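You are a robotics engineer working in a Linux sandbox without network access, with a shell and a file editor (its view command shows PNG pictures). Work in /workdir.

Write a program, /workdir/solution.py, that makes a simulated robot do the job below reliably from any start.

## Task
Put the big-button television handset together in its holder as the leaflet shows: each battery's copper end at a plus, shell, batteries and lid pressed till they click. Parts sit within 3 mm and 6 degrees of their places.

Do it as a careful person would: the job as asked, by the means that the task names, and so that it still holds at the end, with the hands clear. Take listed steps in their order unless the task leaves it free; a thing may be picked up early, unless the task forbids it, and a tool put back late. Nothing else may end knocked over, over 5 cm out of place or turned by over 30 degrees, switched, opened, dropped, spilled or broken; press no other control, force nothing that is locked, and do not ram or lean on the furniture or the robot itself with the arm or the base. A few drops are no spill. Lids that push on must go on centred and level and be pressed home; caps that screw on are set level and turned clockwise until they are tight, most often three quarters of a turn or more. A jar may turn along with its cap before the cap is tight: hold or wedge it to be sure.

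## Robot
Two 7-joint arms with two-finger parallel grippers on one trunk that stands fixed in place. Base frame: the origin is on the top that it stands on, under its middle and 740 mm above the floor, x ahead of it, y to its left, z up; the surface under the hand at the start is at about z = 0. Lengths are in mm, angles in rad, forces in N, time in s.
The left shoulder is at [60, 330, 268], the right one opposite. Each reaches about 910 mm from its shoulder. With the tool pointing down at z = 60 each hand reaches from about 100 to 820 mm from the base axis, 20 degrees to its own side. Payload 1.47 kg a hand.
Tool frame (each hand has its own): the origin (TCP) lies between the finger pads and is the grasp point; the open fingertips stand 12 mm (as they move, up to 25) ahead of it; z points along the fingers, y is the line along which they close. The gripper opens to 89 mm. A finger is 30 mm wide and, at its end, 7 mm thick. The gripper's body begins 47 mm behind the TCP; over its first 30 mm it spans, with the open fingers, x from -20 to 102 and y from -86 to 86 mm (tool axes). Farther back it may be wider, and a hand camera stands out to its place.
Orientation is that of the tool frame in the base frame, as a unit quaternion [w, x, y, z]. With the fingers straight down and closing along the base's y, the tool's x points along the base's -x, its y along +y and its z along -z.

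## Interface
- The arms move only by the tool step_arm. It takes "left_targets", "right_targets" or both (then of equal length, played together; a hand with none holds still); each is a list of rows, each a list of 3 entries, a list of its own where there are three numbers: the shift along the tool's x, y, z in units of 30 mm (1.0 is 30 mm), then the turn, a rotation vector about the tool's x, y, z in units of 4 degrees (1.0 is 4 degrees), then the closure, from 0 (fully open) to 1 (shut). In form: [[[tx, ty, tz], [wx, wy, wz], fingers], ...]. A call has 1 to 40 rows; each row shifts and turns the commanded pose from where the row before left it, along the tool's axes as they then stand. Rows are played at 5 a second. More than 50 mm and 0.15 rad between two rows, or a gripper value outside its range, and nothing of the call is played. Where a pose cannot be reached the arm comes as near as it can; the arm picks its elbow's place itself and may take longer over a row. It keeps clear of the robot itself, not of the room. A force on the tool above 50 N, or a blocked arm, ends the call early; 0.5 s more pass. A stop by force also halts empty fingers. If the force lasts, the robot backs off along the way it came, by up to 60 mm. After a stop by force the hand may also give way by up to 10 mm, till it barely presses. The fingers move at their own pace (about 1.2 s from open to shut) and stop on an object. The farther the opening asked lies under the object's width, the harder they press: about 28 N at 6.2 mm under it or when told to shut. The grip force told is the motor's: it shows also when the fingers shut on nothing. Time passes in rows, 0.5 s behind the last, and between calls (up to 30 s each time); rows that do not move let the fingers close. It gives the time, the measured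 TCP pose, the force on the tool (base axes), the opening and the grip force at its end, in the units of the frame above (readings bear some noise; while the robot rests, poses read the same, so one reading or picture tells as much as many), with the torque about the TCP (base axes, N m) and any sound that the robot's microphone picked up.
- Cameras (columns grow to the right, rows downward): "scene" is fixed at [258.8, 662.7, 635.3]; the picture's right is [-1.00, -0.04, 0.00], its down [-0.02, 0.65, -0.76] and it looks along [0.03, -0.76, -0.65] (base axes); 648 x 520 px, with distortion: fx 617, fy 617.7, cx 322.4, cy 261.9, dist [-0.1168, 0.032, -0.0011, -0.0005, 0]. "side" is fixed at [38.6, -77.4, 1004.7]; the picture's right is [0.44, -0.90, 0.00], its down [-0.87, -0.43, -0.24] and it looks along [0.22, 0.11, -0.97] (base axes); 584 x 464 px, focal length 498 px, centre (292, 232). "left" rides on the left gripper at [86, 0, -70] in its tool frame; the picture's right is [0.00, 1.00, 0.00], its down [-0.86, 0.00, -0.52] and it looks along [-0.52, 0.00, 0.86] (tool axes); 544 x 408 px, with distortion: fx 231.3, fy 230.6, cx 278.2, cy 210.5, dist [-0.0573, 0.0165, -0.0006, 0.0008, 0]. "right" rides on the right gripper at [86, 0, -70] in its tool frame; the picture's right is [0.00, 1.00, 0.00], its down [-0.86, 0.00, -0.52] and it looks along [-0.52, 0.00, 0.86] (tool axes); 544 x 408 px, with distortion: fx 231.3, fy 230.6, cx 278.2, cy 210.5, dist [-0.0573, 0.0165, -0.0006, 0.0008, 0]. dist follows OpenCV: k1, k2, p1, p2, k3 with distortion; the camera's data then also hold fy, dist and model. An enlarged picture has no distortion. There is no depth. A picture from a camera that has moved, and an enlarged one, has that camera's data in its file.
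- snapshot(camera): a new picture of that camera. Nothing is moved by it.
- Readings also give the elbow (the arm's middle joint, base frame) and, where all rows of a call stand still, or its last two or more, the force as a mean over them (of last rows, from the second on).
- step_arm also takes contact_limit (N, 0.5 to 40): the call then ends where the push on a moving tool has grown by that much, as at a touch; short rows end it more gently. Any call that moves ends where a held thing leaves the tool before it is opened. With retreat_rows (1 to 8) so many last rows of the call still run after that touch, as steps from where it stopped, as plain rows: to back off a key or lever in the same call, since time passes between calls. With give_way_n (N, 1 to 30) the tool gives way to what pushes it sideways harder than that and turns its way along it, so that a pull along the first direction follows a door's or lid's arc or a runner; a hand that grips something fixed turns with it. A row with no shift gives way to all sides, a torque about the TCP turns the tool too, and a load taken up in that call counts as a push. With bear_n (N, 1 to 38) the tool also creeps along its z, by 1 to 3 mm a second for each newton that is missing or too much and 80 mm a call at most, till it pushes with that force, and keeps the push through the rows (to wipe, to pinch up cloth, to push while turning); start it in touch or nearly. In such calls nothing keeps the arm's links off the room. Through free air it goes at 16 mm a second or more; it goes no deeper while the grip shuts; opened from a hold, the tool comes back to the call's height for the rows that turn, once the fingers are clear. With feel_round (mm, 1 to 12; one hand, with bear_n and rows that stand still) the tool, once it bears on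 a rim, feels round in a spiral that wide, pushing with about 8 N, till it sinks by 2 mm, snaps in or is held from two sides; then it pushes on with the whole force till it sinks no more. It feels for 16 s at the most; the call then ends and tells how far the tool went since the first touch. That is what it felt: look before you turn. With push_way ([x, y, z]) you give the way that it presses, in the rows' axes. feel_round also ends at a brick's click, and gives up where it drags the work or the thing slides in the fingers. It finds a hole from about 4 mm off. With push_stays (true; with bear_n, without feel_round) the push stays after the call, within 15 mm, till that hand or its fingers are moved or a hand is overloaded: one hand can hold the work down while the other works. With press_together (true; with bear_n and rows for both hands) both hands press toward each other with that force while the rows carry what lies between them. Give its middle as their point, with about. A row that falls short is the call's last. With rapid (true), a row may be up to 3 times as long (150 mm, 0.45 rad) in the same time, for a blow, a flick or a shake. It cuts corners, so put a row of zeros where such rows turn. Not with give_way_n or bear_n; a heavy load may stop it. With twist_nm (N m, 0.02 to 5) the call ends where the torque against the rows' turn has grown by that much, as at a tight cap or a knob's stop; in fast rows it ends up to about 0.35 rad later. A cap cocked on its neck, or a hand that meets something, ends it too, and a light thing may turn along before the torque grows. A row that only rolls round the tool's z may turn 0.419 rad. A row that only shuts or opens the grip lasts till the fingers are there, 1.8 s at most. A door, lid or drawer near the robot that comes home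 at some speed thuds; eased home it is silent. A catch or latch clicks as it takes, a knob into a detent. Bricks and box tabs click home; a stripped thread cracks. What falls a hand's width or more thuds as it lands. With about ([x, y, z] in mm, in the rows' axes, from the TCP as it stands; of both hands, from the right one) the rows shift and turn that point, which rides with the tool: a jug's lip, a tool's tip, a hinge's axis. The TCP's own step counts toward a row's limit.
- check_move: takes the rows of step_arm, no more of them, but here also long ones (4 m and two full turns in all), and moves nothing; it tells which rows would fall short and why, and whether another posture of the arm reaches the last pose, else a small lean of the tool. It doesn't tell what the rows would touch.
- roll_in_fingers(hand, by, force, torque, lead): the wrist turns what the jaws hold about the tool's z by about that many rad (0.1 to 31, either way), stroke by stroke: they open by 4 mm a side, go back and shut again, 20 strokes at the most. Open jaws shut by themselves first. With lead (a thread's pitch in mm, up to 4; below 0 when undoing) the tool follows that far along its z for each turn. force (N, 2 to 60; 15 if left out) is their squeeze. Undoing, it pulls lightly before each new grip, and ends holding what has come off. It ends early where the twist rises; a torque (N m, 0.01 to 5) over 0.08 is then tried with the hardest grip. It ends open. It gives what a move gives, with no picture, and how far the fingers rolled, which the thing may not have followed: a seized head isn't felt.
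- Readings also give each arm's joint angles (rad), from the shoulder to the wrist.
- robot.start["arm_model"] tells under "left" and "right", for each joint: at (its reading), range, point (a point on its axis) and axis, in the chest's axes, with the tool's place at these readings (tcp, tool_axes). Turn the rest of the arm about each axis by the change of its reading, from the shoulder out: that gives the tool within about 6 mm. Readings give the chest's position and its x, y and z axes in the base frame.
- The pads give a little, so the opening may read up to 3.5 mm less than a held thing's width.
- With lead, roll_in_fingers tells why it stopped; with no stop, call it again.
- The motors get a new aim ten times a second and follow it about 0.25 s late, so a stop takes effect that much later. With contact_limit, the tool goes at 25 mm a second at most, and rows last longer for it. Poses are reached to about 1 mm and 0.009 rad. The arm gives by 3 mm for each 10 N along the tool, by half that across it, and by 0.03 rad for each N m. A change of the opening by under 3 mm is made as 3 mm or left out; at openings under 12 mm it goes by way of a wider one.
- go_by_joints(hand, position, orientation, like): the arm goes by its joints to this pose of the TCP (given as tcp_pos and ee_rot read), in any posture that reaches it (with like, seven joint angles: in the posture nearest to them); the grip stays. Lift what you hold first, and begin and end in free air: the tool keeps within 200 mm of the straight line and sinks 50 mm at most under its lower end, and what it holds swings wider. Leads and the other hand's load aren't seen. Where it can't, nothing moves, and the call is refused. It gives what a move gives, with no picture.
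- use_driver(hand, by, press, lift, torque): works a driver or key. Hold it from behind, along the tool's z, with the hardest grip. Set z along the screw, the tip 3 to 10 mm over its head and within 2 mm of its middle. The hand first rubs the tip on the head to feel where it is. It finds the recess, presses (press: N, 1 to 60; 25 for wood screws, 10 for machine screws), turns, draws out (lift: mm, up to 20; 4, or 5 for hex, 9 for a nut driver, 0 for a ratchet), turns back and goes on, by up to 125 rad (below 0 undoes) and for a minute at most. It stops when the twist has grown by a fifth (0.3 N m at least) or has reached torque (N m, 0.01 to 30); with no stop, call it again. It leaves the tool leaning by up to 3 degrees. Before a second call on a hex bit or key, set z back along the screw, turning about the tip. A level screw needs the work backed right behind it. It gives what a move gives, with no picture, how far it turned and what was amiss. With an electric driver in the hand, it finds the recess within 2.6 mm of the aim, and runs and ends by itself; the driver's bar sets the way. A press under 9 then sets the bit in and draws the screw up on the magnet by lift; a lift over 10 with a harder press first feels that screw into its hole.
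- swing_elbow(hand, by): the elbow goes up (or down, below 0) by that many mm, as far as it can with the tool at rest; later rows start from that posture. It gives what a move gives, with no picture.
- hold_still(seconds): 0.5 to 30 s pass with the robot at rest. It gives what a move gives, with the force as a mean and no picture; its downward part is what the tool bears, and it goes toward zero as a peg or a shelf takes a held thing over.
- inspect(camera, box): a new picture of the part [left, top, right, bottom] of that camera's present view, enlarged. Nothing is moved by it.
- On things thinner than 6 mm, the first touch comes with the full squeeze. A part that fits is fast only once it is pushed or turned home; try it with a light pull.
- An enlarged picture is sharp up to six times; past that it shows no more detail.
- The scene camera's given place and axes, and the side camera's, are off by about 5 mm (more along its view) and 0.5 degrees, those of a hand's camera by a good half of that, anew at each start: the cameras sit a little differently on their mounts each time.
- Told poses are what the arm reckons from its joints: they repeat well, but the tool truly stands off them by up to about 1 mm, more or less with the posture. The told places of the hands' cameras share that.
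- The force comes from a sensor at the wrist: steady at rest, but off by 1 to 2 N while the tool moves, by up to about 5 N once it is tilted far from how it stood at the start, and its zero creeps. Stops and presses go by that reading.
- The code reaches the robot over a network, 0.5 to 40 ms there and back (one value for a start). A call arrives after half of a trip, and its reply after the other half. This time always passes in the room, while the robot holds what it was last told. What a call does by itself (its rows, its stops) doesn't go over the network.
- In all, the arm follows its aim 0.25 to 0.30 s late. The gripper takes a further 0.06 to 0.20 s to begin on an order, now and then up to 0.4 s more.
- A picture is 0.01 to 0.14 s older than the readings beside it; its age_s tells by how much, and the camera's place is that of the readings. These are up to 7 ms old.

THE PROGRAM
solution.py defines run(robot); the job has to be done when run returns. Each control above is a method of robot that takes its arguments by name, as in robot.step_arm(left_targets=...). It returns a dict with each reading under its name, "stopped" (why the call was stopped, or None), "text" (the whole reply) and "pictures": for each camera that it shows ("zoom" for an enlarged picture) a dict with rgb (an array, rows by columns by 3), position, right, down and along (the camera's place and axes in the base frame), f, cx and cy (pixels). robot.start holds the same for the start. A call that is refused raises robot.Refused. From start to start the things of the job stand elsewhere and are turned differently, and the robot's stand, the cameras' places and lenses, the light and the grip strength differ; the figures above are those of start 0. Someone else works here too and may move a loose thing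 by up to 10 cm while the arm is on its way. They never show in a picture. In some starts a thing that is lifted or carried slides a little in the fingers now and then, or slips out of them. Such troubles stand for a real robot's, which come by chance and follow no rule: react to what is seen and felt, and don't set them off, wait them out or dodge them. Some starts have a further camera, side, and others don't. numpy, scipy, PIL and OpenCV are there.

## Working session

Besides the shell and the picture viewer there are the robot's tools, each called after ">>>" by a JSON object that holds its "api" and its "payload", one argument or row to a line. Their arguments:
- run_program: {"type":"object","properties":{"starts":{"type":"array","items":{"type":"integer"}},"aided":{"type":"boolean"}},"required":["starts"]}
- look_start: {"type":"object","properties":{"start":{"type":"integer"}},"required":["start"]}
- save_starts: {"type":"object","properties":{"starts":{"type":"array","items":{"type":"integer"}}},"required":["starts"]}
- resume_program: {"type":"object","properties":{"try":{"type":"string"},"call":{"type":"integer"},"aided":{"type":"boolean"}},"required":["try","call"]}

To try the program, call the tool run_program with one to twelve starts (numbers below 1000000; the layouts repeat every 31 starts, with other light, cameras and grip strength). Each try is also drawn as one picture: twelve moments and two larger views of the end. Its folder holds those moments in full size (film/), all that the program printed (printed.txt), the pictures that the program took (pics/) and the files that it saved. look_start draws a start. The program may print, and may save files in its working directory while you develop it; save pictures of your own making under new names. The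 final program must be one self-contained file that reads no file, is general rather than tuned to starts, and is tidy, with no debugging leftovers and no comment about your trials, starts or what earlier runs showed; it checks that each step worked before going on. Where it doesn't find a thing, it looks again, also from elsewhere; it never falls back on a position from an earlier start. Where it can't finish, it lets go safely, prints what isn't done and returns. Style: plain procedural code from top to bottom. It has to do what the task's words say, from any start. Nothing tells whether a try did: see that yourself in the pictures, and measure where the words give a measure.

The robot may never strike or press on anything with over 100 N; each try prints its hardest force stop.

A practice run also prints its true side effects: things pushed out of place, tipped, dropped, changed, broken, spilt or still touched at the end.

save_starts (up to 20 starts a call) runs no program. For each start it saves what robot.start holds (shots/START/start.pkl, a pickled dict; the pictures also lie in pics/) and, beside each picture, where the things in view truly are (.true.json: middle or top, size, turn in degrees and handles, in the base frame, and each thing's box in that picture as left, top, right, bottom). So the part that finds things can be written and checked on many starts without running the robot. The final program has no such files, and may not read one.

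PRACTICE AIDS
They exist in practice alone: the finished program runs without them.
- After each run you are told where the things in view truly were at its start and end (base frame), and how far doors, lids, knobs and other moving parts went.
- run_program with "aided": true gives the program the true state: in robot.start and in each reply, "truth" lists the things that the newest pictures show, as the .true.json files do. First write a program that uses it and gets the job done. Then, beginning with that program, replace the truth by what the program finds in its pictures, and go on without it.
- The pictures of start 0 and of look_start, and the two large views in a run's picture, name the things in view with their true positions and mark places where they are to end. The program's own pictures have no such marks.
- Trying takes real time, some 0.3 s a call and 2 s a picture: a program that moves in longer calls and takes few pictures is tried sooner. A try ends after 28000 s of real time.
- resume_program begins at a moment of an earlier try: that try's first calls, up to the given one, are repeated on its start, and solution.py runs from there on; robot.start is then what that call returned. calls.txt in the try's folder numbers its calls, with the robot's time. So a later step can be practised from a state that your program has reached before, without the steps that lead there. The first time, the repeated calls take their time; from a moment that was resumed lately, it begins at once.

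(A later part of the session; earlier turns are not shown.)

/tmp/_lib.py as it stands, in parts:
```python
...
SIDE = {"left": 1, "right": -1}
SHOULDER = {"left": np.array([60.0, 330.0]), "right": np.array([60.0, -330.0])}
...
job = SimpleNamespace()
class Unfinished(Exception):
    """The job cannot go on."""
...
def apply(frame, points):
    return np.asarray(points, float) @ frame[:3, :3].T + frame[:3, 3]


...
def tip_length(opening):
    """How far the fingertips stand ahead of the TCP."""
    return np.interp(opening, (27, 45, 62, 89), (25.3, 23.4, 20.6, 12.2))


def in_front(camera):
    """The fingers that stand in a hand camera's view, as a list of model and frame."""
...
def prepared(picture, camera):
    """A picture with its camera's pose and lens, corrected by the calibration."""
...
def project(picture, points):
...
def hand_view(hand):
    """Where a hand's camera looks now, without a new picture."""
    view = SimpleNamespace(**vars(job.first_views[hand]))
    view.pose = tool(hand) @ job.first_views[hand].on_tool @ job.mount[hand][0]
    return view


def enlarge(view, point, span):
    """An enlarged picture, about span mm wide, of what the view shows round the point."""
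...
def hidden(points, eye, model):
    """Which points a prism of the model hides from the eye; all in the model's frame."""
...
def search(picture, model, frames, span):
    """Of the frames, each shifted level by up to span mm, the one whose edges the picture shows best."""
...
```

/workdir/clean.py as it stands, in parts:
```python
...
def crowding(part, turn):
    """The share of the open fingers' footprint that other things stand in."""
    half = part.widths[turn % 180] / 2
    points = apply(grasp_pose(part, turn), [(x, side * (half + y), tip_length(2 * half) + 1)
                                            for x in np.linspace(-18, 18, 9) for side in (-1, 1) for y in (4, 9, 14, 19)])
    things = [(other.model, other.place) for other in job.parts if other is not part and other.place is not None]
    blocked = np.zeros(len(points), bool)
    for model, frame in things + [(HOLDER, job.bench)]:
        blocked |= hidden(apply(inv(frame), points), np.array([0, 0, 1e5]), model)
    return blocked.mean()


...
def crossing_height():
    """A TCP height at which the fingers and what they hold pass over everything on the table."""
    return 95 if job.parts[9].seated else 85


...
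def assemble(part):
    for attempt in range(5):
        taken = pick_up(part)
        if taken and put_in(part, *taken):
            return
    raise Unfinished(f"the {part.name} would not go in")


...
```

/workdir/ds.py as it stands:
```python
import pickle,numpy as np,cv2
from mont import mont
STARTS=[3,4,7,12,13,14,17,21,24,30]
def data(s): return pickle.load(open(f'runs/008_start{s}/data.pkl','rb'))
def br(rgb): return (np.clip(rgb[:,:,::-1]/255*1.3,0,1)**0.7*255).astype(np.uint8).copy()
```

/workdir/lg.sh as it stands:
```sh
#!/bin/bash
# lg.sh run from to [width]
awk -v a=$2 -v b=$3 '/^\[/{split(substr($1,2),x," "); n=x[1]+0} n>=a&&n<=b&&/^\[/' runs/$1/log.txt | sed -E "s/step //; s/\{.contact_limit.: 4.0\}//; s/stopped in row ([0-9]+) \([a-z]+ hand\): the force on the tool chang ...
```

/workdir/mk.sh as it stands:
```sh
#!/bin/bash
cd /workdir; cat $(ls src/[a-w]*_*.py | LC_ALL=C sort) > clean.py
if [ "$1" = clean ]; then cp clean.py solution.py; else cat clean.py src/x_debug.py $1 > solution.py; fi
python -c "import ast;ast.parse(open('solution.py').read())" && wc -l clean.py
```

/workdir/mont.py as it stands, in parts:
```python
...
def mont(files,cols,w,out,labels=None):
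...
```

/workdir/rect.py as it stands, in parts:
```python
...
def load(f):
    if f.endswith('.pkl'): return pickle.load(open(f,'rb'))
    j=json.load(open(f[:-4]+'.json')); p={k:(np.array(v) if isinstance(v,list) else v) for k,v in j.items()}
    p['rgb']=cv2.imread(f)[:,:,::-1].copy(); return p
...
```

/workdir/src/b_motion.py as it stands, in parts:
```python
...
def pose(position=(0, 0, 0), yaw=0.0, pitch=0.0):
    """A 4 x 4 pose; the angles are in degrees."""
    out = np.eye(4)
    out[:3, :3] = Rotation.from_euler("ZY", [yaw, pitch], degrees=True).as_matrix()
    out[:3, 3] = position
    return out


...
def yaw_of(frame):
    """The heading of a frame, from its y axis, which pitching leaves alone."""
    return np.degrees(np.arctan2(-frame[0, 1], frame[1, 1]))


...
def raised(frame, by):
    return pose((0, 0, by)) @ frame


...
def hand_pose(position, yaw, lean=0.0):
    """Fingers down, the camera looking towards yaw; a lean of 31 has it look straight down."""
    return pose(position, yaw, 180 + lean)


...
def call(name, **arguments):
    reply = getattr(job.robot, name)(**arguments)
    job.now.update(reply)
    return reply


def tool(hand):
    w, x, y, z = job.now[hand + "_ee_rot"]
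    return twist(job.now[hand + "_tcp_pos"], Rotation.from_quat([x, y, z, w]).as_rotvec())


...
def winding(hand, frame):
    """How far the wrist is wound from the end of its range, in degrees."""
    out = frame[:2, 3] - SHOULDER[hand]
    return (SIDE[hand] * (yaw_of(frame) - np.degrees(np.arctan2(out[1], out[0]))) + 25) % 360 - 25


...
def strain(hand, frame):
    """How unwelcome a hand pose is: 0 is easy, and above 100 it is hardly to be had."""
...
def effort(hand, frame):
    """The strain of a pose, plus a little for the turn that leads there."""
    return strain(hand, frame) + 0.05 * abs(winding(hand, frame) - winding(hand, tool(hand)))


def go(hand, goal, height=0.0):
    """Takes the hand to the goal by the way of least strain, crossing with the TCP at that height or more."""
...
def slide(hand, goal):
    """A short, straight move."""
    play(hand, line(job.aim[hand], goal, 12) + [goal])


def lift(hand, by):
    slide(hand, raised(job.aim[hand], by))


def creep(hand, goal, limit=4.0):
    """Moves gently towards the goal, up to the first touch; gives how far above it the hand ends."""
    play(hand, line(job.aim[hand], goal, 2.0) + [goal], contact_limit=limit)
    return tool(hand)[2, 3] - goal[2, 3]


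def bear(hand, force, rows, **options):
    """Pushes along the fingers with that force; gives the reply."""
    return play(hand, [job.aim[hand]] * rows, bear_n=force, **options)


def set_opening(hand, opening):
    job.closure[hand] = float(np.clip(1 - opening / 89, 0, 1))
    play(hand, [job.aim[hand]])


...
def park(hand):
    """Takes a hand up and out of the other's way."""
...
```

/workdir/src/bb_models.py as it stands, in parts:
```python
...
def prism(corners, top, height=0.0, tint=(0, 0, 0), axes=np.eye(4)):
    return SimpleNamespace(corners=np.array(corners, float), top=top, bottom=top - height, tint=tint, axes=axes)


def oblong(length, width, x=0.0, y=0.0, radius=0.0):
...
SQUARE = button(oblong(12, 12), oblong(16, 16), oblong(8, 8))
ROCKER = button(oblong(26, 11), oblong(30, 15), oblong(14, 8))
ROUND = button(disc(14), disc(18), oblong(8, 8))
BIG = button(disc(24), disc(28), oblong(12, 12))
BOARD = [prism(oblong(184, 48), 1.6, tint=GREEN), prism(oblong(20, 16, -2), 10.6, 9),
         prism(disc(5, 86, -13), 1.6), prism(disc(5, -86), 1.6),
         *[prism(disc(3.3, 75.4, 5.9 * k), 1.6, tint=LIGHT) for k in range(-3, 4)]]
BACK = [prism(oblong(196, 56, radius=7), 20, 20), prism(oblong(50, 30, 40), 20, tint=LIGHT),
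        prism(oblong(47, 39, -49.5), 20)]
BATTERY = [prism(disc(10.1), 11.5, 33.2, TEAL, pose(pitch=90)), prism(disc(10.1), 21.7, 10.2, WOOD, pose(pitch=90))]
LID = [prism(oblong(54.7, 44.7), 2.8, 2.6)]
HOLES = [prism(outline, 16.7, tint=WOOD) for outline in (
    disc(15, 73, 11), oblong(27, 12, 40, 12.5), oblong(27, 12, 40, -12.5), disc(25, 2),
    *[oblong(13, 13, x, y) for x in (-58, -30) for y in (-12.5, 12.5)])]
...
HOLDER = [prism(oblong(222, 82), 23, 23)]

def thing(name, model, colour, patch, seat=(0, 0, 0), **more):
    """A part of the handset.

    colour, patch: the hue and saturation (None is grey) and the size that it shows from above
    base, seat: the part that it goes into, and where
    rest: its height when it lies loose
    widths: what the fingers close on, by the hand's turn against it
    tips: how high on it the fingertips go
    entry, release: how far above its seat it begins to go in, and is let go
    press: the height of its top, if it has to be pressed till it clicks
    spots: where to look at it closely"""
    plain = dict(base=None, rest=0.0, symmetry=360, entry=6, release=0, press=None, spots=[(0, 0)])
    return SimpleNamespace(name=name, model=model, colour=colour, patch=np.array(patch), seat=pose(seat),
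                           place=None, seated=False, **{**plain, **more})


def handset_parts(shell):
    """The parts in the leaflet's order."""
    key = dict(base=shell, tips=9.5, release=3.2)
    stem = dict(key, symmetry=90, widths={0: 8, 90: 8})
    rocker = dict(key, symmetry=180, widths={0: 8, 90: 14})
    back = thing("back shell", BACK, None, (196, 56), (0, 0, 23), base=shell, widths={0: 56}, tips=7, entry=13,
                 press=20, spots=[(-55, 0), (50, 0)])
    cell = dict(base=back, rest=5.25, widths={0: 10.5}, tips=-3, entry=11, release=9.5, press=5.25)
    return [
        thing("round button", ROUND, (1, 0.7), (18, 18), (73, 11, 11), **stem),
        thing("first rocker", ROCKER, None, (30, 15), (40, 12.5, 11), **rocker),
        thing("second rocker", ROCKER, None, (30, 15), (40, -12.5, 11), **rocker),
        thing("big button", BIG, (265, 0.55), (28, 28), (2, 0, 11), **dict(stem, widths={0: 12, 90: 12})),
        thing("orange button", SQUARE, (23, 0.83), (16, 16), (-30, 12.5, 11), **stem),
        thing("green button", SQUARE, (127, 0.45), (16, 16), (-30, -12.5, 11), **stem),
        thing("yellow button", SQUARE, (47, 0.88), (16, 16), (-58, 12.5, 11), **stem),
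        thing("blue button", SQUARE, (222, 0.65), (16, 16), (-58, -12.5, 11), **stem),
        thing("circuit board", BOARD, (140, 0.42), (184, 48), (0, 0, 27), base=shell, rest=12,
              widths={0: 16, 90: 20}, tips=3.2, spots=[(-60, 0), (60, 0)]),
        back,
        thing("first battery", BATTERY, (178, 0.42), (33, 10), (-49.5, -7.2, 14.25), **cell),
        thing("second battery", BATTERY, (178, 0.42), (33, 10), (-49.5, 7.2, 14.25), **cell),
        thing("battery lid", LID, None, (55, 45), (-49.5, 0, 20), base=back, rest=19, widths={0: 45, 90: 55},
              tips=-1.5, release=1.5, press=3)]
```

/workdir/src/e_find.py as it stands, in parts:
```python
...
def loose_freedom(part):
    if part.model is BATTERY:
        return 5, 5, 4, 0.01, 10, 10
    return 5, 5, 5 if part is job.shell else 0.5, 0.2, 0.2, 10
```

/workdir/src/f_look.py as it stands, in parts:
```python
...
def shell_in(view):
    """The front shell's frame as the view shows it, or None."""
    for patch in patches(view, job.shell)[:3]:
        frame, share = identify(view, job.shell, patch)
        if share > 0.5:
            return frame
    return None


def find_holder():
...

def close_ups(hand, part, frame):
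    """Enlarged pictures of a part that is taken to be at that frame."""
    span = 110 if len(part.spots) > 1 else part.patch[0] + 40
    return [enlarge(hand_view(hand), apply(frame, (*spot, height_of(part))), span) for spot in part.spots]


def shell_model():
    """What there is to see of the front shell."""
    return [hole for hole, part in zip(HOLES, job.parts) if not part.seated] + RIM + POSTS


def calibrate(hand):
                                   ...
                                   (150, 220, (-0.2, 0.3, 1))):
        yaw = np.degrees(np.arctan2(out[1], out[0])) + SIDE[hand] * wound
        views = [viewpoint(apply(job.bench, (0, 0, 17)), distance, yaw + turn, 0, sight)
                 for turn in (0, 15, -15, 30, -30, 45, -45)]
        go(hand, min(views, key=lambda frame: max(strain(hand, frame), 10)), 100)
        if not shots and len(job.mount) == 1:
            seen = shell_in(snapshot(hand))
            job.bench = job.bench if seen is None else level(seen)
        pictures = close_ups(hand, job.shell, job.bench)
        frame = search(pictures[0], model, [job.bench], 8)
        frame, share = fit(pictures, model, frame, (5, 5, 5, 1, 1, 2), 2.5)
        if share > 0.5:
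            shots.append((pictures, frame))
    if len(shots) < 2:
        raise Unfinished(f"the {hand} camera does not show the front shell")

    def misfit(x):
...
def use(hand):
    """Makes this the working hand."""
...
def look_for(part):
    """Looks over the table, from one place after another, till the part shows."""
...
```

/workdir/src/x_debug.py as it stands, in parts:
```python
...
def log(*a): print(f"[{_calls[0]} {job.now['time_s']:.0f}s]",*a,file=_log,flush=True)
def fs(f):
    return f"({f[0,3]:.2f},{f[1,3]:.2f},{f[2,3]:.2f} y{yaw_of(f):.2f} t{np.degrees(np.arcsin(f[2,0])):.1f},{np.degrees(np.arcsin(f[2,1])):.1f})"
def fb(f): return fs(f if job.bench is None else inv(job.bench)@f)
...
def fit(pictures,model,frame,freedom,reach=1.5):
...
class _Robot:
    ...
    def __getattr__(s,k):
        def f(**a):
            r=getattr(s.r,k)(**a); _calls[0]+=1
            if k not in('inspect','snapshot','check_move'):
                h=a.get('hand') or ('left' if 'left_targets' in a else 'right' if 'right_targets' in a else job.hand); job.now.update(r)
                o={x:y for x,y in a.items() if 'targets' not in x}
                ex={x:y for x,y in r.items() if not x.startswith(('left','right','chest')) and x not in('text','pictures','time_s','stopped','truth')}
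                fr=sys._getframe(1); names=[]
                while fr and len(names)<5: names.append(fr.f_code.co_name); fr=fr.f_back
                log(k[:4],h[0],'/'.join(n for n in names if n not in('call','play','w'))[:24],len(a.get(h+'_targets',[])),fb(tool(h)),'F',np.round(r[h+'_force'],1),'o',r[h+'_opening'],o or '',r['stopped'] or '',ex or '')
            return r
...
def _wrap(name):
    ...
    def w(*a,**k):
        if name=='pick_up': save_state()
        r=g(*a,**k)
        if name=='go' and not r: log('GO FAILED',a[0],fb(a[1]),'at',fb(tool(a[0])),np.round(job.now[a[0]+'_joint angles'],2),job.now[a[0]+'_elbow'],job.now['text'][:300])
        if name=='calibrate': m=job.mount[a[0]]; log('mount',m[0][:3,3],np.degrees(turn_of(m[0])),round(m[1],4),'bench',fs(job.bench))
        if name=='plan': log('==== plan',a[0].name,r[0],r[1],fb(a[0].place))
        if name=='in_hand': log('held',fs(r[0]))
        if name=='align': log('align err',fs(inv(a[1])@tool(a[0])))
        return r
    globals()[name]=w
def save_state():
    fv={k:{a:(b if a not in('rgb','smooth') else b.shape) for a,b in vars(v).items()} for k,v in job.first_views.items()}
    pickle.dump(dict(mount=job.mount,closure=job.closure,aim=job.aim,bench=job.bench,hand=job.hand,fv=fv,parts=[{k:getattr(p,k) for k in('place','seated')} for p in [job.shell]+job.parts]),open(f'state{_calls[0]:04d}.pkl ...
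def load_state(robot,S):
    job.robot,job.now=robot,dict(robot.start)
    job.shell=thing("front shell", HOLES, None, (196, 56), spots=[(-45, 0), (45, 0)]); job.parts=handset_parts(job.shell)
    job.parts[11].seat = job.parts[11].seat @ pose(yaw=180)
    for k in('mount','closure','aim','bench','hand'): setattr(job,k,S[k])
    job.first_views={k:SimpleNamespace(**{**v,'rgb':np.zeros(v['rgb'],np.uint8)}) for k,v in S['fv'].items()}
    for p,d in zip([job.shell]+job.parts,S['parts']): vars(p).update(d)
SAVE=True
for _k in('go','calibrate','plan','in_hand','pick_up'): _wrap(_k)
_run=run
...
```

View /workdir/v/bat.png

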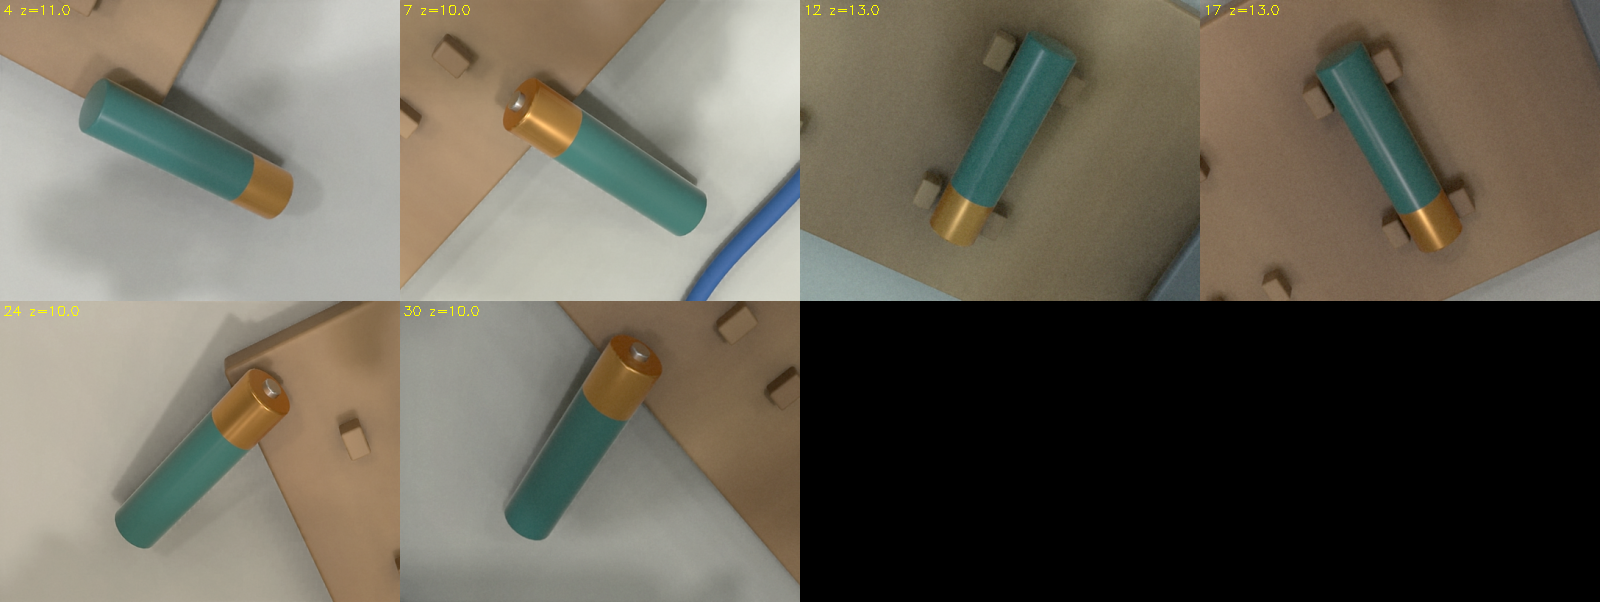

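```bash
cd /workdir && grep -E "held|==== plan|mount|seated" runs/011_start0/log.txt | cut -c1-130; ./lg.sh 011_start0 193 240 190
```

```text
[16 14s] mount [-1.99 -1.69  2.9 ] [ 0.16 -0.1   0.05] 1.0039 bench (354.46,-39.88,0.12 y-89.85 t0.0,0.0)
[38 21s] ==== plan round button right 180 (-103.96,123.78,-0.14 y-100.26 t-0.0,0.0)
[44 33s] held (-0.30,0.69,34.48 y-179.71 t-0.0,-0.0)
[46 36s] held (-0.66,0.74,34.48 y-179.42 t-0.0,-0.0)
[52 41s] round button seated (0.52,0.69,0.01 y-0.05 t-0.0,0.0) 0.89
[52 41s] ==== plan first rocker right 270 (-240.48,1.14,-0.15 y-148.04 t-0.0,-0.0)
[58 49s] held (0.58,0.21,34.32 y-90.95 t0.0,0.3)
[60 51s] held (0.57,0.53,34.31 y-91.29 t0.0,0.3)
[66 56s] first rocker seated (-0.51,0.36,0.01 y-1.24 t-0.0,-0.0) 0.83
[66 56s] ==== plan second rocker right 180 (-156.63,57.95,-0.16 y-90.90 t0.0,0.0)
[72 64s] held (-0.46,0.80,34.80 y-179.65 t0.2,0.3)
[74 67s] held (-0.27,0.39,34.79 y-179.89 t0.2,0.3)
[80 73s] second rocker seated (0.20,-0.70,-0.01 y0.02 t-0.1,0.1) 0.81
[80 73s] ==== plan big button right 180 (-190.01,-22.65,-0.20 y160.53 t-0.0,-0.0)
[86 80s] held (0.15,0.24,35.20 y-179.06 t0.0,0.1)
[88 82s] held (-0.41,0.45,35.19 y-177.85 t0.0,0.1)
[94 87s] big button seated (0.49,-0.34,0.01 y1.53 t-0.1,0.1) 0.87
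[94 87s] ==== plan orange button left 0 (-251.64,99.72,-0.12 y127.86 t0.0,-0.0)
[107 105s] mount [0.56 0.07 0.73] [ 0.02  0.2  -0.07] 0.999 bench (355.19,-40.35,0.03 y-90.21 t0.0,0.0)
[113 113s] held (-0.15,-0.11,34.50 y-1.94 t-0.1,0.1)
[115 115s] held (-0.68,-0.12,34.50 y-2.91 t-0.1,0.1)
[119 129s] step l bear/put_in/assemble 5 (-32.39,12.09,47.87 y87.46 t-0.3,-0.2) F [ 0.2 -0.2  1.2] o 8.0 {'bear_n': 6, 'feel_round
stopped in row 5 (left hand): it sank and bears again, or is held from two sides; the commanded pose is now the measured one
[122 132s] orange button seated (1.00,0.63,0.01 y-0.83 t0.0,-0.0) 0.91
[122 132s] ==== plan green button left 270 (-73.98,-102.56,-0.02 y-178.13 t-0.0,-0.0)
[128 138s] held (0.03,0.23,34.51 y-89.85 t-0.0,0.1)
[130 141s] ==== plan green button left 270 (-74.39,-102.47,0.16 y-178.18 t-0.0,-0.0)
[136 147s] held (-0.83,0.02,35.03 y-89.49 t0.3,0.0)
[138 150s] ==== plan green button left 270 (-73.39,-102.43,0.35 y-178.14 t-0.0,-0.0)
[144 156s] held (-0.68,-0.85,34.17 y-90.46 t-0.2,-0.2)
[146 160s] ==== plan green button left 270 (-72.05,-102.18,0.50 y-178.16 t-0.1,-0.0)
[152 166s] held (-0.46,-0.22,34.41 y-89.76 t0.3,0.2)
[154 168s] held (-0.56,0.20,34.42 y-90.03 t0.3,0.2)
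[158 181s] step l bear/put_in/assemble 5 (-30.09,-14.60,47.97 y90.21 t-0.0,-0.1) F [ 1.2 -0.3  1.5] o 8.0 {'bear_n': 6, 'feel_roun
stopped in row 5 (left hand): it sank and bears again, or is held from two sides; the commanded pose is now the measured one
[161 183s] green button seated (-0.93,1.06,0.01 y0.34 t-0.0,-0.0) 0.9
[161 183s] ==== plan yellow button left 270 (-186.96,-116.82,-0.05 y-160.02 t-0.0,0.0)
[167 191s] held (-0.67,-0.40,34.92 y-92.20 t0.2,-0.0)
[169 193s] held (-0.43,-0.06,34.92 y-92.59 t0.2,-0.0)
[175 198s] yellow button seated (-0.53,0.02,0.01 y1.27 t-0.0,-0.0) 0.93
[175 198s] ==== plan blue button left 270 (-39.25,-103.85,-0.02 y-166.84 t-0.0,-0.0)
[181 205s] held (-0.30,0.14,35.19 y-89.18 t0.0,0.2)
[183 206s] held (-0.22,-0.26,35.19 y-89.55 t0.1,0.3)
[189 212s] blue button seated (0.29,0.07,0.01 y0.01 t-0.1,-0.1) 0.94
[189 212s] ==== plan circuit board left 90 (14.86,105.62,11.51 y1.28 t-0.0,-0.0)
[197 218s] held (0.05,-2.43,28.82 y90.35 t-0.4,0.2)
[200 220s] held (0.46,-1.89,28.89 y90.17 t-0.3,0.2)
[205 236s] step l bear/put_in/assemble 5 (-3.84,-1.61,55.27 y90.89 t-0.8,-0.3) F [ 0.9 -0.2  0.3] o 19.9 {'bear_n': 6, 'feel_round
stopped in row 5 (left hand): it sank and bears again, or is held from two sides; the commanded pose is now the measured one
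[209 239s] circuit board seated (-1.68,-0.83,0.08 y0.50 t0.2,0.1) 0.84
[209 239s] ==== plan back shell left 180 (-2.27,-187.45,-0.88 y-18.99 t-0.1,0.1)
[217 247s] held (-0.16,-0.50,28.12 y-179.98 t0.1,-0.0)
[220 250s] held (-0.22,-0.12,28.15 y-179.83 t0.0,-0.0)
[228 256s] back shell seated (0.28,0.56,0.64 y0.31 t0.1,0.0) 0.88
[237 269s] back shell seated (0.24,0.34,-0.32 y0.29 t-0.0,-0.0) 0.95
[237 269s] ==== plan first battery left 180 (149.17,-157.81,1.93 y47.82 t1.8,-0.0)
[243 277s] held (0.55,0.43,22.22 y-179.83 t-1.5,0.2)
[245 280s] held (0.06,-0.23,22.19 y-179.86 t-1.0,0.2)
[251 284s] first battery seated (-0.55,-0.31,-0.41 y0.19 t0.1,-0.0) 0.75
[259 297s] first battery seated (-0.44,-0.28,0.65 y0.40 t-0.0,0.0) 0.58
[259 297s] ==== plan second battery left 0 (256.08,-118.02,4.78 y143.96 t1.5,0.0)
[265 305s] held (-1.19,-0.19,22.14 y0.14 t-0.2,-0.3)
[267 308s] held (-0.23,-0.04,22.14 y0.02 t0.4,-0.3)
[273 313s] second battery seated (-1.00,0.68,-0.87 y0.73 t-0.1,0.0) 0.75
[281 326s] second battery seated (-1.28,0.32,-0.57 y0.96 t0.0,-0.0) 0.4
[281 326s] ==== plan battery lid left 180 (174.55,57.30,19.15 y-0.98 t-0.0,-0.0)
[287 333s] held (0.15,-0.26,22.16 y-179.82 t0.2,-0.0)
[289 336s] held (-2.10,-0.42,22.15 y-179.60 t0.1,-0.0)
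[293 349s] step l bear/put_in/assemble 5 (-47.75,0.13,67.07 y-178.82 t-0.7,0.1) F [-0.2  1.4  1.3] o 44.8 {'bear_n': 6, 'feel_roun
stopped in row 5 (left hand): it sank and bears again, or is held from two sides; the commanded pose is now the measured one
[296 351s] battery lid seated (-0.60,0.22,0.36 y0.94 t0.0,0.0) 0.73
[304 364s] battery lid seated (-0.16,0.87,-0.57 y0.73 t-0.0,0.0) 0.73
[193 215s] l slide/pick_up 3 (15.37,105.96,54.17 y90.78 t-0.2,-0.0) F [0.2 0.2 0.2] o 33.6 
[194 217s] l creep/pick_up 8 (15.67,105.77,40.77 y91.35 t-0.2,-0.0) F [0.3 0.1 0.3] o 33.6 
[195 218s] l set_opening/pick_up 1 (15.57,105.76,40.77 y91.35 t-0.2,-0.0) F [0.4 0.4 0.4] o 19.9 
[197 218s] fit#76 in_hand BOARD 0.83 (18.00,105.89,11.95 y1.01 t0.4,0.0) d (0.54,0.13,0.07 y-0.11 t0.3,-0.0)
[197 218s] held (0.05,-2.43,28.82 y90.35 t-0.4,0.2)
[198 220s] l go/put_in 6 (-1.85,-0.20,67.17 y90.32 t-0.1,0.3) F [ 0.2 0.3 -0.2] o 19.9 
[200 220s] fit#77 in_hand BOARD 0.81 (-0.13,-0.59,38.27 y0.15 t0.0,-0.0) d (-0.04,0.08,-0.07 y0.18 t-0.1,0.0)
[200 220s] held (0.46,-1.89,28.89 y90.17 t-0.3,0.2)
[202 220s] fit#78 put_in shell 0.21 (0.79,-0.19,0.01 y-0.26 t-0.0,0.0) d (0.79,-0.19,0.01 y-0.26 t-0.0,0.0)
[203 222s] l slide/put_in 2 (-0.55,0.31,64.17 y89.75 t-0.1,0.5) F [ 0.1 0.2 -0.2] o 19.9 
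[204 223s] l creep/put_in 7 (-1.15,0.90,61.27 y89.75 t-0.1,0.5) F [ 0.3 0.5 -0.1] o 19.9 TOUCH 4
[205 236s] l bear/put_in 5 (-3.84,-1.61,55.27 y90.89 t-0.8,-0.3) F [ 0.9 -0.2 0.3] o 19.9 {'bear_n': 6, 'feel_round': 3} stopped in row 5 (left hand): it sank and bears again, or is held fro
[205 236s] 1.754, -1.834]
[206 237s] l set_opening/put_in 1 (-3.84,-1.61,55.17 y90.89 t-0.8,-0.3) F [0.3 0.1 0.1] o 27.9 
[207 239s] l slide/lift/put_in 4 (-3.94,-1.21,80.17 y90.89 t-0.8,-0.3) F [0.4 0.2 0. ] o 27.9 
[209 239s] fit#79 put_in BOARD 0.84 (-0.90,-1.01,27.09 y0.24 t0.2,0.1) d (-1.68,-0.83,0.08 y0.50 t0.2,0.1)
[209 239s] circuit board seated (-1.68,-0.83,0.08 y0.50 t0.2,0.1) 0.84
[209 239s] ==== plan back shell left 180 (-2.27,-187.45,-0.88 y-18.99 t-0.1,0.1)
[210 242s] l go/pick_up 12 (-2.06,-188.10,62.87 y160.99 t-0.0,-0.2) F [ 0.3 0.1 -0.1] o 69.2 
[212 242s] fit#80 pick_up BACK 0.91 (-2.77,-186.94,-0.74 y-18.99 t-0.0,0.1) d (-0.64,0.32,0.14 y-0.00 t0.0,0.0)
[213 243s] l slide/pick_up 3 (-2.17,-186.90,41.47 y160.99 t0.1,-0.1) F [0.3 0.3 0. ] o 69.2 
[214 245s] l creep/pick_up 8 (-2.47,-187.10,27.37 y160.99 t0.1,-0.1) F [0.3 0.1 0. ] o 69.2 
[215 247s] l set_opening/pick_up 1 (-2.47,-187.20,27.47 y160.99 t0.1,-0.1) F [ 0.3 0.4 -0.1] o 56.0 
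[217 247s] fit#81 in_hand BACK 0.88 (-2.41,-186.65,-0.65 y-19.03 t0.0,0.1) d (-0.18,0.09,-0.01 y-0.04 t0.0,0.0)
[217 247s] held (-0.16,-0.50,28.12 y-179.98 t0.1,-0.0)
[218 250s] l go/put_in 8 (-0.14,-0.49,68.67 y-179.95 t-0.1,0.1) F [ 0.3 0.2 -0.6] o 56.0 
[220 250s] fit#82 in_hand BACK 0.91 (-0.40,-0.41,40.53 y-0.13 t-0.1,-0.1) d (-0.31,-0.13,-0.03 y-0.16 t0.1,-0.0)
[220 250s] held (-0.22,-0.12,28.15 y-179.83 t0.0,-0.0)
[222 250s] fit#83 put_in shell 0.00 (0.00,0.00,0.00 y0.00 t0.0,0.0) d (0.00,0.00,0.00 y0.00 t0.0,0.0)
[223 251s] l slide/put_in 2 (0.66,-0.49,66.37 y-179.95 t-0.1,0.1) F [ 0.2 0.1 -0.4] o 56.0 
[224 254s] l creep/put_in 10 (0.35,0.21,51.97 y-179.63 t0.1,-0.1) F [0.2 0.3 0.4] o 56.0 TOUCH 10
[225 255s] l set_opening/put_in 1 (0.35,0.21,51.87 y-179.63 t0.1,-0.1) F [0.2 0.1 0.1] o 64.0 
[226 256s] l slide/lift/put_in 4 (-0.35,0.61,76.37 y-179.63 t0.1,-0.1) F [ 0.4 0. -0.1] o 64.0 
[228 256s] fit#84 put_in BACK 0.88 (0.28,0.56,23.64 y0.31 t0.1,0.0) d (0.28,0.56,0.64 y0.31 t0.1,0.0)
[228 256s] back shell seated (0.28,0.56,0.64 y0.31 t0.1,0.0) 0.88
[229 258s] l set_opening/press_home/p 1 (-0.35,0.61,76.17 y-179.63 t0.1,-0.1) F [ 0.3 0.1 -0.2] o 0.0 
[230 259s] l slide/press_home/put_in 2 (0.76,-0.69,79.37 y-179.63 t0.1,-0.1) F [ 0.3 0.1 -0.2] o 0.0 
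[231 261s] l creep/press_home/put_in 9 (0.65,0.01,68.57 y-179.63 t0.1,-0.1) F [0.1 0.4 0.7] o 0.0 TOUCH 8
[232 263s] l bear/press_home/put_in 8 (1.15,0.41,68.17 y-179.47 t0.2,-0.1) F [-1.7 2.7 11.7] o 0.0 {'bear_n': 12} 
[232 263s] ght_grip_force: 0.1
[233 266s] l bear/press_home/put_in 8 (0.95,0.21,66.97 y-179.47 t0.2,0.0) F [-5.5 6.5 21.9] o 0.0 {'bear_n': 22} {'heard': 'snap'}
[233 266s] ce: 0.1
[234 268s] l bear/press_home/put_in 8 (1.05,0.31,66.77 y-179.47 t0.1,0.1) F [-9.6 10.3 34.3] o 0.0 {'bear_n': 35} 
[234 268s] ght_grip_force: 0.0
[235 269s] l slide/lift/press_home 4 (0.36,-0.59,81.67 y-179.47 t0.2,0.1) F [ 0.3 0.2 -0.1] o 0.0 
[237 269s] fit#85 put_in BACK 0.95 (0.24,0.34,22.68 y0.29 t-0.0,-0.0) d (0.24,0.34,-0.32 y0.29 t-0.0,-0.0)
[237 269s] back shell seated (0.24,0.34,-0.32 y0.29 t-0.0,-0.0) 0.95
[237 269s] ==== plan first battery left 180 (149.17,-157.81,1.93 y47.82 t1.8,-0.0)
[238 272s] l go/pick_up 9 (148.83,-157.95,59.07 y-132.35 t0.0,-0.3) F [ 0.4 0.1 -0.2] o 23.9 
[239 272s] fit#86 pick_up BATTERY 0.89 (147.57,-156.15,5.34 y46.40 t1.4,0.0) d (2.63,-0.14,3.34 y1.58 t-0.4,0.0)
[240 273s] l slide/pick_up 3 (147.12,-155.96,41.67 y-133.59 t-0.1,-0.2) F [0.3 0.1 0.2] o 23.9 
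```

```bash
cd /workdir && cat > t15.py <<'E'
from lib import *
import pickle
def loadfit(run,n):
    pics,name,model,frame,freedom,reach,f,bench,tl=pickle.load(open(f'runs/{run}/fit{n:03d}.pkl','rb'))
    out=[]
    for d in pics:
        p=SimpleNamespace(**d); p.rgb=cv2.imdecode(d['png'],1); p.smooth=cv2.GaussianBlur(p.rgb.astype(np.float32),(0,0),1.0); out.append(p)
    return out,name,model,frame,freedom,reach,f,bench,tl
def rect(p,frame,c,size,z,px=8,gain=2.2):
    u,v=np.meshgrid(np.arange(-size[0]/2,size[0]/2,1/px),np.arange(size[1]/2,-size[1]/2,-1/px))
    P=apply(frame,np.stack([u+c[0],v+c[1],0*u+z],-1))
    return cv2.remap((np.clip(p.rgb[:,:,::-1]/255*gain,0,1)**0.7*255).astype(np.uint8),project(p,P).astype(np.float32),None,cv2.INTER_CUBIC)
if __name__=='__main__':
    ims=[]
    for n in (80,85):
        pics,name,model,frame,_,_,f,_,_=loadfit('011_start0',n)
        ims.append(rect(pics[0],f,(-49.5,0),(70,56),9))
    pics,name,model,frame,_,_,g,_,_=loadfit('011_start0',94); print(name)
    ims.append(rect(pics[0],f,(-49.5,0),(70,56),14))
    pics,name,model,frame,_,_,g,_,_=loadfit('011_start0',98); print(name)
    ims.append(rect(pics[0],g,(0,0),(70,56),3))
    mont(ims,4,480,'v/a.png')
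E
grep -E "fit#(9[0-9]|10)" runs/011_start0/log.txt | cut -c1-60 | tail -12; rm -f v/a.png; python t15.py
```

```text
[261 300s] fit#92 pick_up BATTERY 0.86 (255.10,-117.63,4.40 
[265 305s] fit#93 in_hand BATTERY 0.47 (254.39,-117.78,4.43 
[267 308s] fit#94 in_hand BATTERY 0.47 (-48.97,6.33,54.24 y-
[268 308s] fit#95 put_in BACK 0.50 (0.00,-0.31,22.97 y0.03 t
[273 313s] fit#96 put_in BATTERY 0.75 (-48.50,6.19,36.36 y-1
[281 326s] fit#97 put_in BATTERY 0.40 (-48.21,6.55,36.65 y-1
[283 328s] fit#98 pick_up LID 0.79 (174.08,57.26,18.83 y-1.1
[287 333s] fit#99 in_hand LID 0.71 (174.24,57.69,18.61 y-1.5
[289 336s] fit#100 in_hand LID 0.64 (-51.68,-0.05,54.21 y-0.
[290 336s] fit#101 put_in BACK 0.69 (0.82,-0.19,22.86 y0.02 
[296 351s] fit#102 put_in LID 0.73 (-49.28,0.01,43.21 y0.96 
[304 364s] fit#103 put_in LID 0.73 (-48.85,0.66,42.28 y0.75 
BATTERY
LID
```

View /workdir/v/a.png

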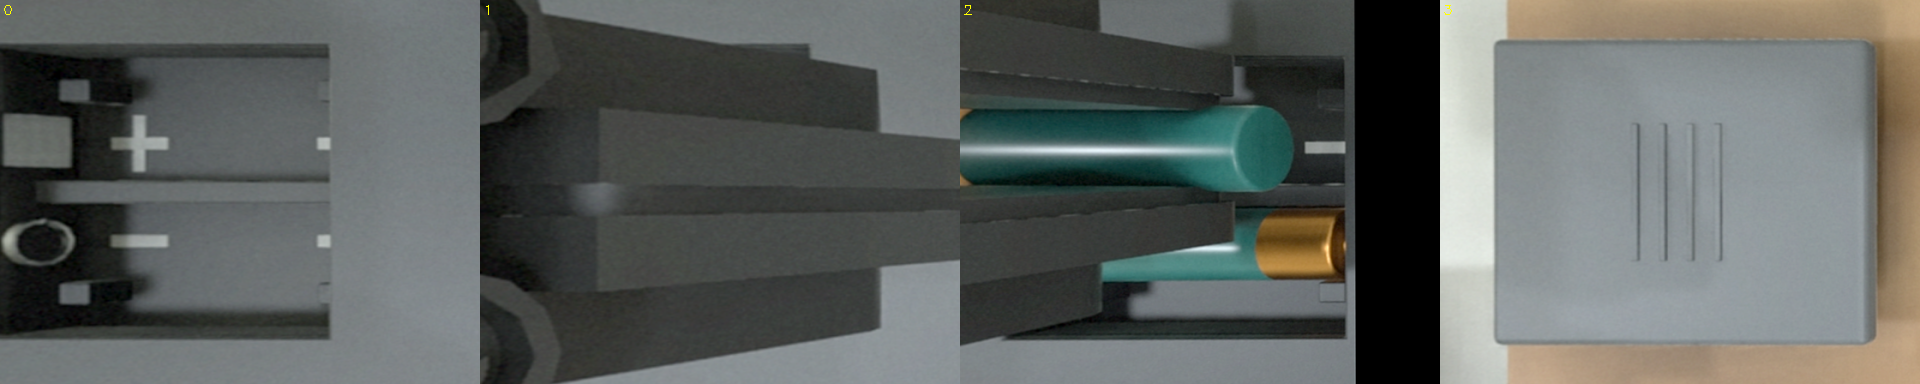

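```bash
cd /workdir && cp -r src src_011 && cat > src/g_work.py <<'E'

# ---------------------------------------------------------------- taking parts

def grip(part, turn):
    """The hand's pose in the frame of a part that it holds, turned that far against it."""
    return hand_pose((part.handle, 0, part.tips + tip_length(part.widths[turn % 180])), turn)


def crowding(part, turn):
    """The share of the open fingers' footprint that other things stand in."""
    half = part.widths[turn % 180] / 2
    footprint = [(x, side * (half + y), tip_length(2 * half) + 1)
                 for x in np.linspace(-18, 18, 9) for side in (-1, 1) for y in (4, 9, 14, 19)]
    points = apply(part.place @ grip(part, turn), footprint)
    things = [(other.model, other.place) for other in job.parts if other is not part and other.place is not None]
    blocked = np.zeros(len(points), bool)
    for model, frame in things + [(HOLDER, job.bench)]:
        blocked |= hidden(apply(inv(frame), points), np.array([0, 0, 1e5]), model)
    return blocked.mean()


def plan(part):
    """Chooses the hand, its turn against the part and, where the part fits several ways round, the seat."""
    options = []
    for turn in [turn + half for turn in part.widths for half in (0, 180)]:
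        grasp = part.place @ grip(part, turn)
        crowded = crowding(part, turn)
        for seat in [part.seat @ pose(yaw=way) for way in range(0, 360, part.symmetry)]:
            end = part.base.place @ seat @ grip(part, turn)
            for hand in SIDE:
                cost = (effort(hand, grasp) + strain(hand, end) + 0.08 * abs(winding(hand, grasp) - winding(hand, end))
                        + 500 * crowded + 60 * (hand != job.hand) + 80 * part.failed.count((hand, turn)))
                options.append((cost, hand, turn, seat))
    _, hand, part.turn, part.seat = min(options, key=lambda option: option[0])
    part.width = part.widths[part.turn % 180]
    use(hand)


def crossing_height():
    """A TCP height at which the fingers and what they hold pass over everything on the table."""
    return 95 if job.back.seated else 85


def hover(frame, opening):
    """Takes the empty hand to where its camera shows what lies under that pose."""
    job.closure[job.hand] = 1 - opening / 89
    return go(job.hand, raised(frame, 35), crossing_height())


def locate(part):
    """Takes a close look at a loose part and tells whether it is still there."""
    pictures = close_ups(part, part.place)
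    frame = search(pictures[0], part.model, [part.place @ pose(yaw=skew) for skew in (-3, 0, 3)], 7)
    frame, share = fit(pictures, part.model, frame, loose_freedom(part), 2)
    if part.model is BATTERY:
        frame, share = fit(pictures, part.model, resting(frame), (3, 3, 0.1, 0.01, 0.1, 5))
    part.place = frame if share > 0.55 else None
    return part.place is not None


def holding(part):
    """Whether the fingers, told to shut, stand at the part's width."""
    set_opening(job.hand, 0)
    return abs(job.now[job.hand + "_opening"] - part.width) < 3


def grasp(part):
    """Comes down on a part with open fingers and shuts them; tells whether they hold it."""
    hand, goal = job.hand, part.place @ grip(part, part.turn)
    slide(hand, raised(goal, 14))
    if creep(hand, goal) > 2.2:
        return False
    part.held = inv(grip(part, part.turn))
    part.held[[0, 2], 3] = (inv(tool(hand)) @ part.place)[[0, 2], 3]
    return holding(part)


def let_go(part):
    set_opening(job.hand, max(job.now[job.hand + "_opening"], part.width) + 8)
    part.held = None
    lift(job.hand, 30)


def pick_up(part):
    """Finds a part and takes it; tells whether that worked."""
    if part.place is None:
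        look_for(part)
    plan(part)
    if part.covers and hover(part.base.place @ part.seat @ grip(part, part.turn), 60):
        measure_base(part)
    if hover(part.place @ grip(part, part.turn), part.width + 14):
        if not locate(part):
            return False
        if grasp(part):
            sits_well(part)
            return True
        let_go(part)
    part.failed.append((job.hand, part.turn))
    return False


def put_back(part):
    """Sets the held part down where it came from."""
    if holding(part):
        goal = part.place @ inv(part.held)
        go(job.hand, raised(goal, 15), crossing_height())
        creep(job.hand, raised(goal, -1))
    else:
        part.place = None
    let_go(part)


# ---------------------------------------------------------------- putting parts in

def sits_well(part):
    """Looks at the held part and tells whether it still sits in the fingers as it was taken."""
    frame = tool(job.hand) @ part.held
    along, across = np.roll((2, 0.4), part.turn % 180 // 90)
    seen, share = fit(close_ups(part, frame), part.model, frame, (along, across, 0.1, 0.2, 0.2, 0.2), 2)
    return share > 0.3 and norm(seen[:3, 3] - frame[:3, 3]) < 1.8


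def measure_base(part):
    """Brings the place of what the part goes into up to date, if the camera shows enough of it."""
    base = part.base
    pictures = close_ups(part, base.place @ part.seat, 120)
    for picture in pictures:
        picture.in_front += [(other.model, other.place) for other in job.parts if other.seated and other.base is base]
        if part.held is not None:
            picture.in_front.append((part.model, tool(job.hand) @ part.held))
    model = shell_model() if base is job.shell else base.model
    frame, share = fit(pictures, model, base.place, (1.5, 1.5, 0.3, 0.02, 0.02, 0.4), 2)
    if share > 0.4:
        base.place = frame


def lower_in(part):
    """Lowers the held part into its seat, feeling for it if need be; tells whether it got there."""
    hand, goal = job.hand, part.base.place @ part.seat @ inv(part.held)
    slide(hand, raised(goal, part.entry + 2))
    if creep(hand, raised(goal, part.release)) > part.leeway:
        bear(hand, 6, 5, feel_round=3)
    return tool(hand)[2, 3] - goal[2, 3] - part.release < part.leeway


def in_place(part):
    """Looks at a part that has been let go and tells whether it lies in its seat."""
    seat = part.base.place @ part.seat
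    hover(seat @ grip(part, part.turn), part.width + 24)
    part.place, share = fit(close_ups(part, seat), part.model, seat, (2, 2, 0.3, 0.3, 0.3, 3), 2.5)
    error = inv(seat) @ part.place
    return share > 0.55 and norm(error[:3, 3]) < 2.6 and abs(yaw_of(error)) < 4.5


def press_home(part, clicks):
    """Presses on a part with shut fingers till more than so many clicks have been heard."""
    hand = job.hand
    top = hand_pose(apply(part.place, (0, 0, part.press + 24.3)), yaw_of(tool(hand)))
    set_opening(hand, 0)
    slide(hand, raised(top, 12))
    creep(hand, raised(top, -2))
    for force in (12, 22, 30, 38):
        bear(hand, force, 8)
        if job.clicks > clicks:
            break
    lift(hand, 30)
    return job.clicks > clicks


def put_in(part):
    """Carries the held part to its seat and puts it in; tells whether it is home."""
    clicks = job.clicks
    above = raised(part.base.place @ part.seat, part.entry + 5) @ inv(part.held)
    if not (go(job.hand, above, crossing_height()) and sits_well(part)):
        put_back(part)
        return False
    if not part.covers:
        measure_base(part)
    if not lower_in(part):
        lift(job.hand, 15)
        put_back(part)
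        return False
    let_go(part)
    if not in_place(part):
        return False
    return part.press is None or (press_home(part, clicks) and in_place(part))
E
cat > src/h_main.py <<'E'


# ---------------------------------------------------------------- the job

def begin(robot):
    job.robot, job.now = robot, dict(robot.start)
    job.mount, job.closure, job.bench, job.hand, job.clicks = {}, {"left": 0.0, "right": 0.0}, None, None, 0
    job.aim = {hand: tool(hand) for hand in SIDE}
    job.shell = thing("front shell", HOLES, None, (196, 56), spots=[(-45, 0), (45, 0)])
    job.parts = handset_parts(job.shell)
    job.back = job.parts[9]
    job.first_views = {name: prepared(picture, name) for name, picture in robot.start["pictures"].items()}
    for hand in SIDE:
        job.first_views[hand].on_tool = inv(tool(hand)) @ job.first_views[hand].pose


def assemble(part):
    for _ in range(5):
        if pick_up(part) and put_in(part):
            part.seated = True
            return
    raise Unfinished(f"the {part.name} would not go in")


def withdraw():
    """Sets down what is held and takes the hand clear."""
    for part in job.parts:
        if part.held is not None:
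            put_back(part)
    if job.hand:
        park(job.hand)


def run(robot):
    begin(robot)
    try:
        find_holder()
        use(min(SIDE, key=lambda hand: norm(job.bench[:2, 3] - SHOULDER[hand])))
        for part in job.parts:
            assemble(part)
        print("The handset is put together.")
    except (Unfinished, robot.Refused) as trouble:
        print(f"Stopped: {trouble}. Not fitted:", ", ".join(part.name for part in job.parts if not part.seated))
    withdraw()
E
python - <<'E'
import re
def sub(f,a,b,n=1):
    s=open(f).read(); assert a in s,(f,a); open(f,'w').write(s.replace(a,b) if n==0 else s.replace(a,b,n))
sub('src/b_motion.py','''    job.now.update(reply)
''','''    job.now.update(reply)
    job.clicks += any(sound in str(reply.get("heard")) for sound in ("snap", "click"))
''')
f='src/bb_models.py'
sub(f,'LID = [prism(oblong(54.7, 44.7), 2.8, 2.6)]','LID = [prism(oblong(54.7, 44.7), 2.8, 2.6), *[prism(oblong(1, 20, x), 3.3) for x in (-6, -2, 2, 6)]]')
s=open(f).read(); s=s[:s.index('def thing(')]+'''def thing(name, model, colour, patch, seat=(0, 0, 0), **more):
    """A part of the handset.

    colour, patch: the hue and saturation (None is grey) and the size that it shows from above
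    base, seat: the part that it goes into, and where
    covers: whether it hides its base when it is held over it
    rest: its height when it lies loose
    handle, tips: where along it and how high on it the fingertips go
    widths: what the fingers close on, by the hand's turn against it
    entry, release: how far above its seat it begins to go in, and is let go
    leeway: how much higher than that it may be let go
    press: the height of its top, if it has to be pressed till it clicks
    spots: where to look at it closely"""
    plain = dict(base=None, covers=True, rest=0.0, handle=0, symmetry=360, entry=6, release=-0.5, leeway=2.5,
                 press=None, spots=[(0, 0)], place=None, held=None, seated=False, failed=[])
    return SimpleNamespace(name=name, model=model, colour=colour, patch=np.array(patch), seat=pose(seat),
                           **{**plain, **more})


def handset_parts(shell):
    """The parts in the leaflet's order."""
    key = dict(base=shell, covers=False, tips=9.5, release=3.2, leeway=1.5)
    stem = dict(key, symmetry=90, widths={0: 8, 90: 8})
    rocker = dict(key, symmetry=180, widths={0: 8, 90: 14})
    back = thing("back shell", BACK, None, (196, 56), (0, 0, 23), base=shell, widths={0: 56}, tips=7, entry=13,
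                 press=20, spots=[(-55, 0), (50, 0)])
    cell = dict(base=back, rest=5.25, widths={0: 10.5}, tips=-3, entry=11, release=9.5, leeway=1.5, press=5.25)
    parts = [
        thing("round button", ROUND, (1, 0.7), (18, 18), (73, 11, 11), **stem),
        thing("first rocker", ROCKER, None, (30, 15), (40, 12.5, 11), **rocker),
        thing("second rocker", ROCKER, None, (30, 15), (40, -12.5, 11), **rocker),
        thing("big button", BIG, (265, 0.55), (28, 28), (2, 0, 11), **dict(stem, widths={0: 12, 90: 12})),
        thing("orange button", SQUARE, (23, 0.83), (16, 16), (-30, 12.5, 11), **stem),
        thing("green button", SQUARE, (127, 0.45), (16, 16), (-30, -12.5, 11), **stem),
        thing("yellow button", SQUARE, (47, 0.88), (16, 16), (-58, 12.5, 11), **stem),
        thing("blue button", SQUARE, (222, 0.65), (16, 16), (-58, -12.5, 11), **stem),
        thing("circuit board", BOARD, (140, 0.42), (184, 48), (0, 0, 27), base=shell, rest=12, handle=-2,
              widths={0: 16, 90: 20}, tips=3.2, spots=[(-60, 0), (60, 0)]),
        back,
        thing("first battery", BATTERY, (178, 0.42), (33, 10), (-49.5, -7.2, 14.25), **cell),
        thing("second battery", BATTERY, (178, 0.42), (33, 10), (-49.5, 7.2, 14.25), **cell),
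        thing("battery lid", LID, None, (55, 45), (-49.5, 0, 20), base=back, rest=19, widths={0: 45, 90: 55},
              tips=-1.5, release=0, press=3)]
    parts[11].seat = parts[11].seat @ pose(yaw=180)
    return parts
'''
open(f,'w').write(s)
f='src/f_look.py'
sub(f,'''def close_ups(hand, part, frame):
    """Enlarged pictures of a part that is taken to be at that frame."""
    span = 110 if len(part.spots) > 1 else part.patch[0] + 40
    return [enlarge(hand_view(hand),''','''def close_ups(part, frame, span=0):
    """Enlarged pictures of a part that is taken to be at that frame."""
    span = max(span, min(part.patch[0] + 40, 110))
    return [enlarge(hand_view(job.hand),''')
sub(f,'close_ups(hand, job.shell','close_ups(job.shell')
f='src/e_find.py'
open(f,'a').write('''

def resting(frame):
    """The nearest pose that a battery can lie in: on the table, on its rest, or leaning from one to the other."""
    slope = np.degrees(np.arcsin(-frame[2, 0]))
    if abs(slope) < 6:
        return pose((*frame[:2, 3], 5.25 if frame[2, 3] < 9.25 else 13.25), yaw_of(frame))
    return pose((*frame[:2, 3], 5.15 + 21.7 * abs(frame[2, 0])), yaw_of(frame), slope)
''')
f='src/x_debug.py'
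sub(f,"""        if name=='plan': log('==== plan',a[0].name,r[0],r[1],fb(a[0].place))
        if name=='in_hand': log('held',fs(r[0]))
        if name=='align': log('align err',fs(inv(a[1])@tool(a[0])))
""","""        if name=='plan': log('==== plan',a[0].name,job.hand,a[0].turn,fb(a[0].place))
        if name in('locate','grasp','sits_well','lower_in','in_place','press_home','put_back') and not r:
            log('!!!! FAILED',name,a[0].name); print(_calls[0],name,a[0].name,f'fit{_n[0]}',end='; ')
        if name=='go' and not r: print(_calls[0],'go',end='; ')
""")
sub(f,"('go','calibrate','plan','in_hand','pick_up')","('go','calibrate','plan','pick_up','locate','grasp','sits_well','lower_in','in_place','press_home','put_back')")
sub(f,"""    job.parts[11].seat = job.parts[11].seat @ pose(yaw=180)
""","""    job.back=job.parts[9]; job.clicks=0
""")
sub(f,"for k in('place','seated')}","for k in('place','seated','seat')}")
sub(f,"r['stopped'] or '',ex or '')","r['stopped'] or '',str(ex or '').replace('\\n',' '))")
E
./mk.sh; df -h /workdir | tail -1; du -sh runs/011_start0
```

```text
931 clean.py
/dev/vda        252G  2.2G   79G   3% /
67M	runs/011_start0
```

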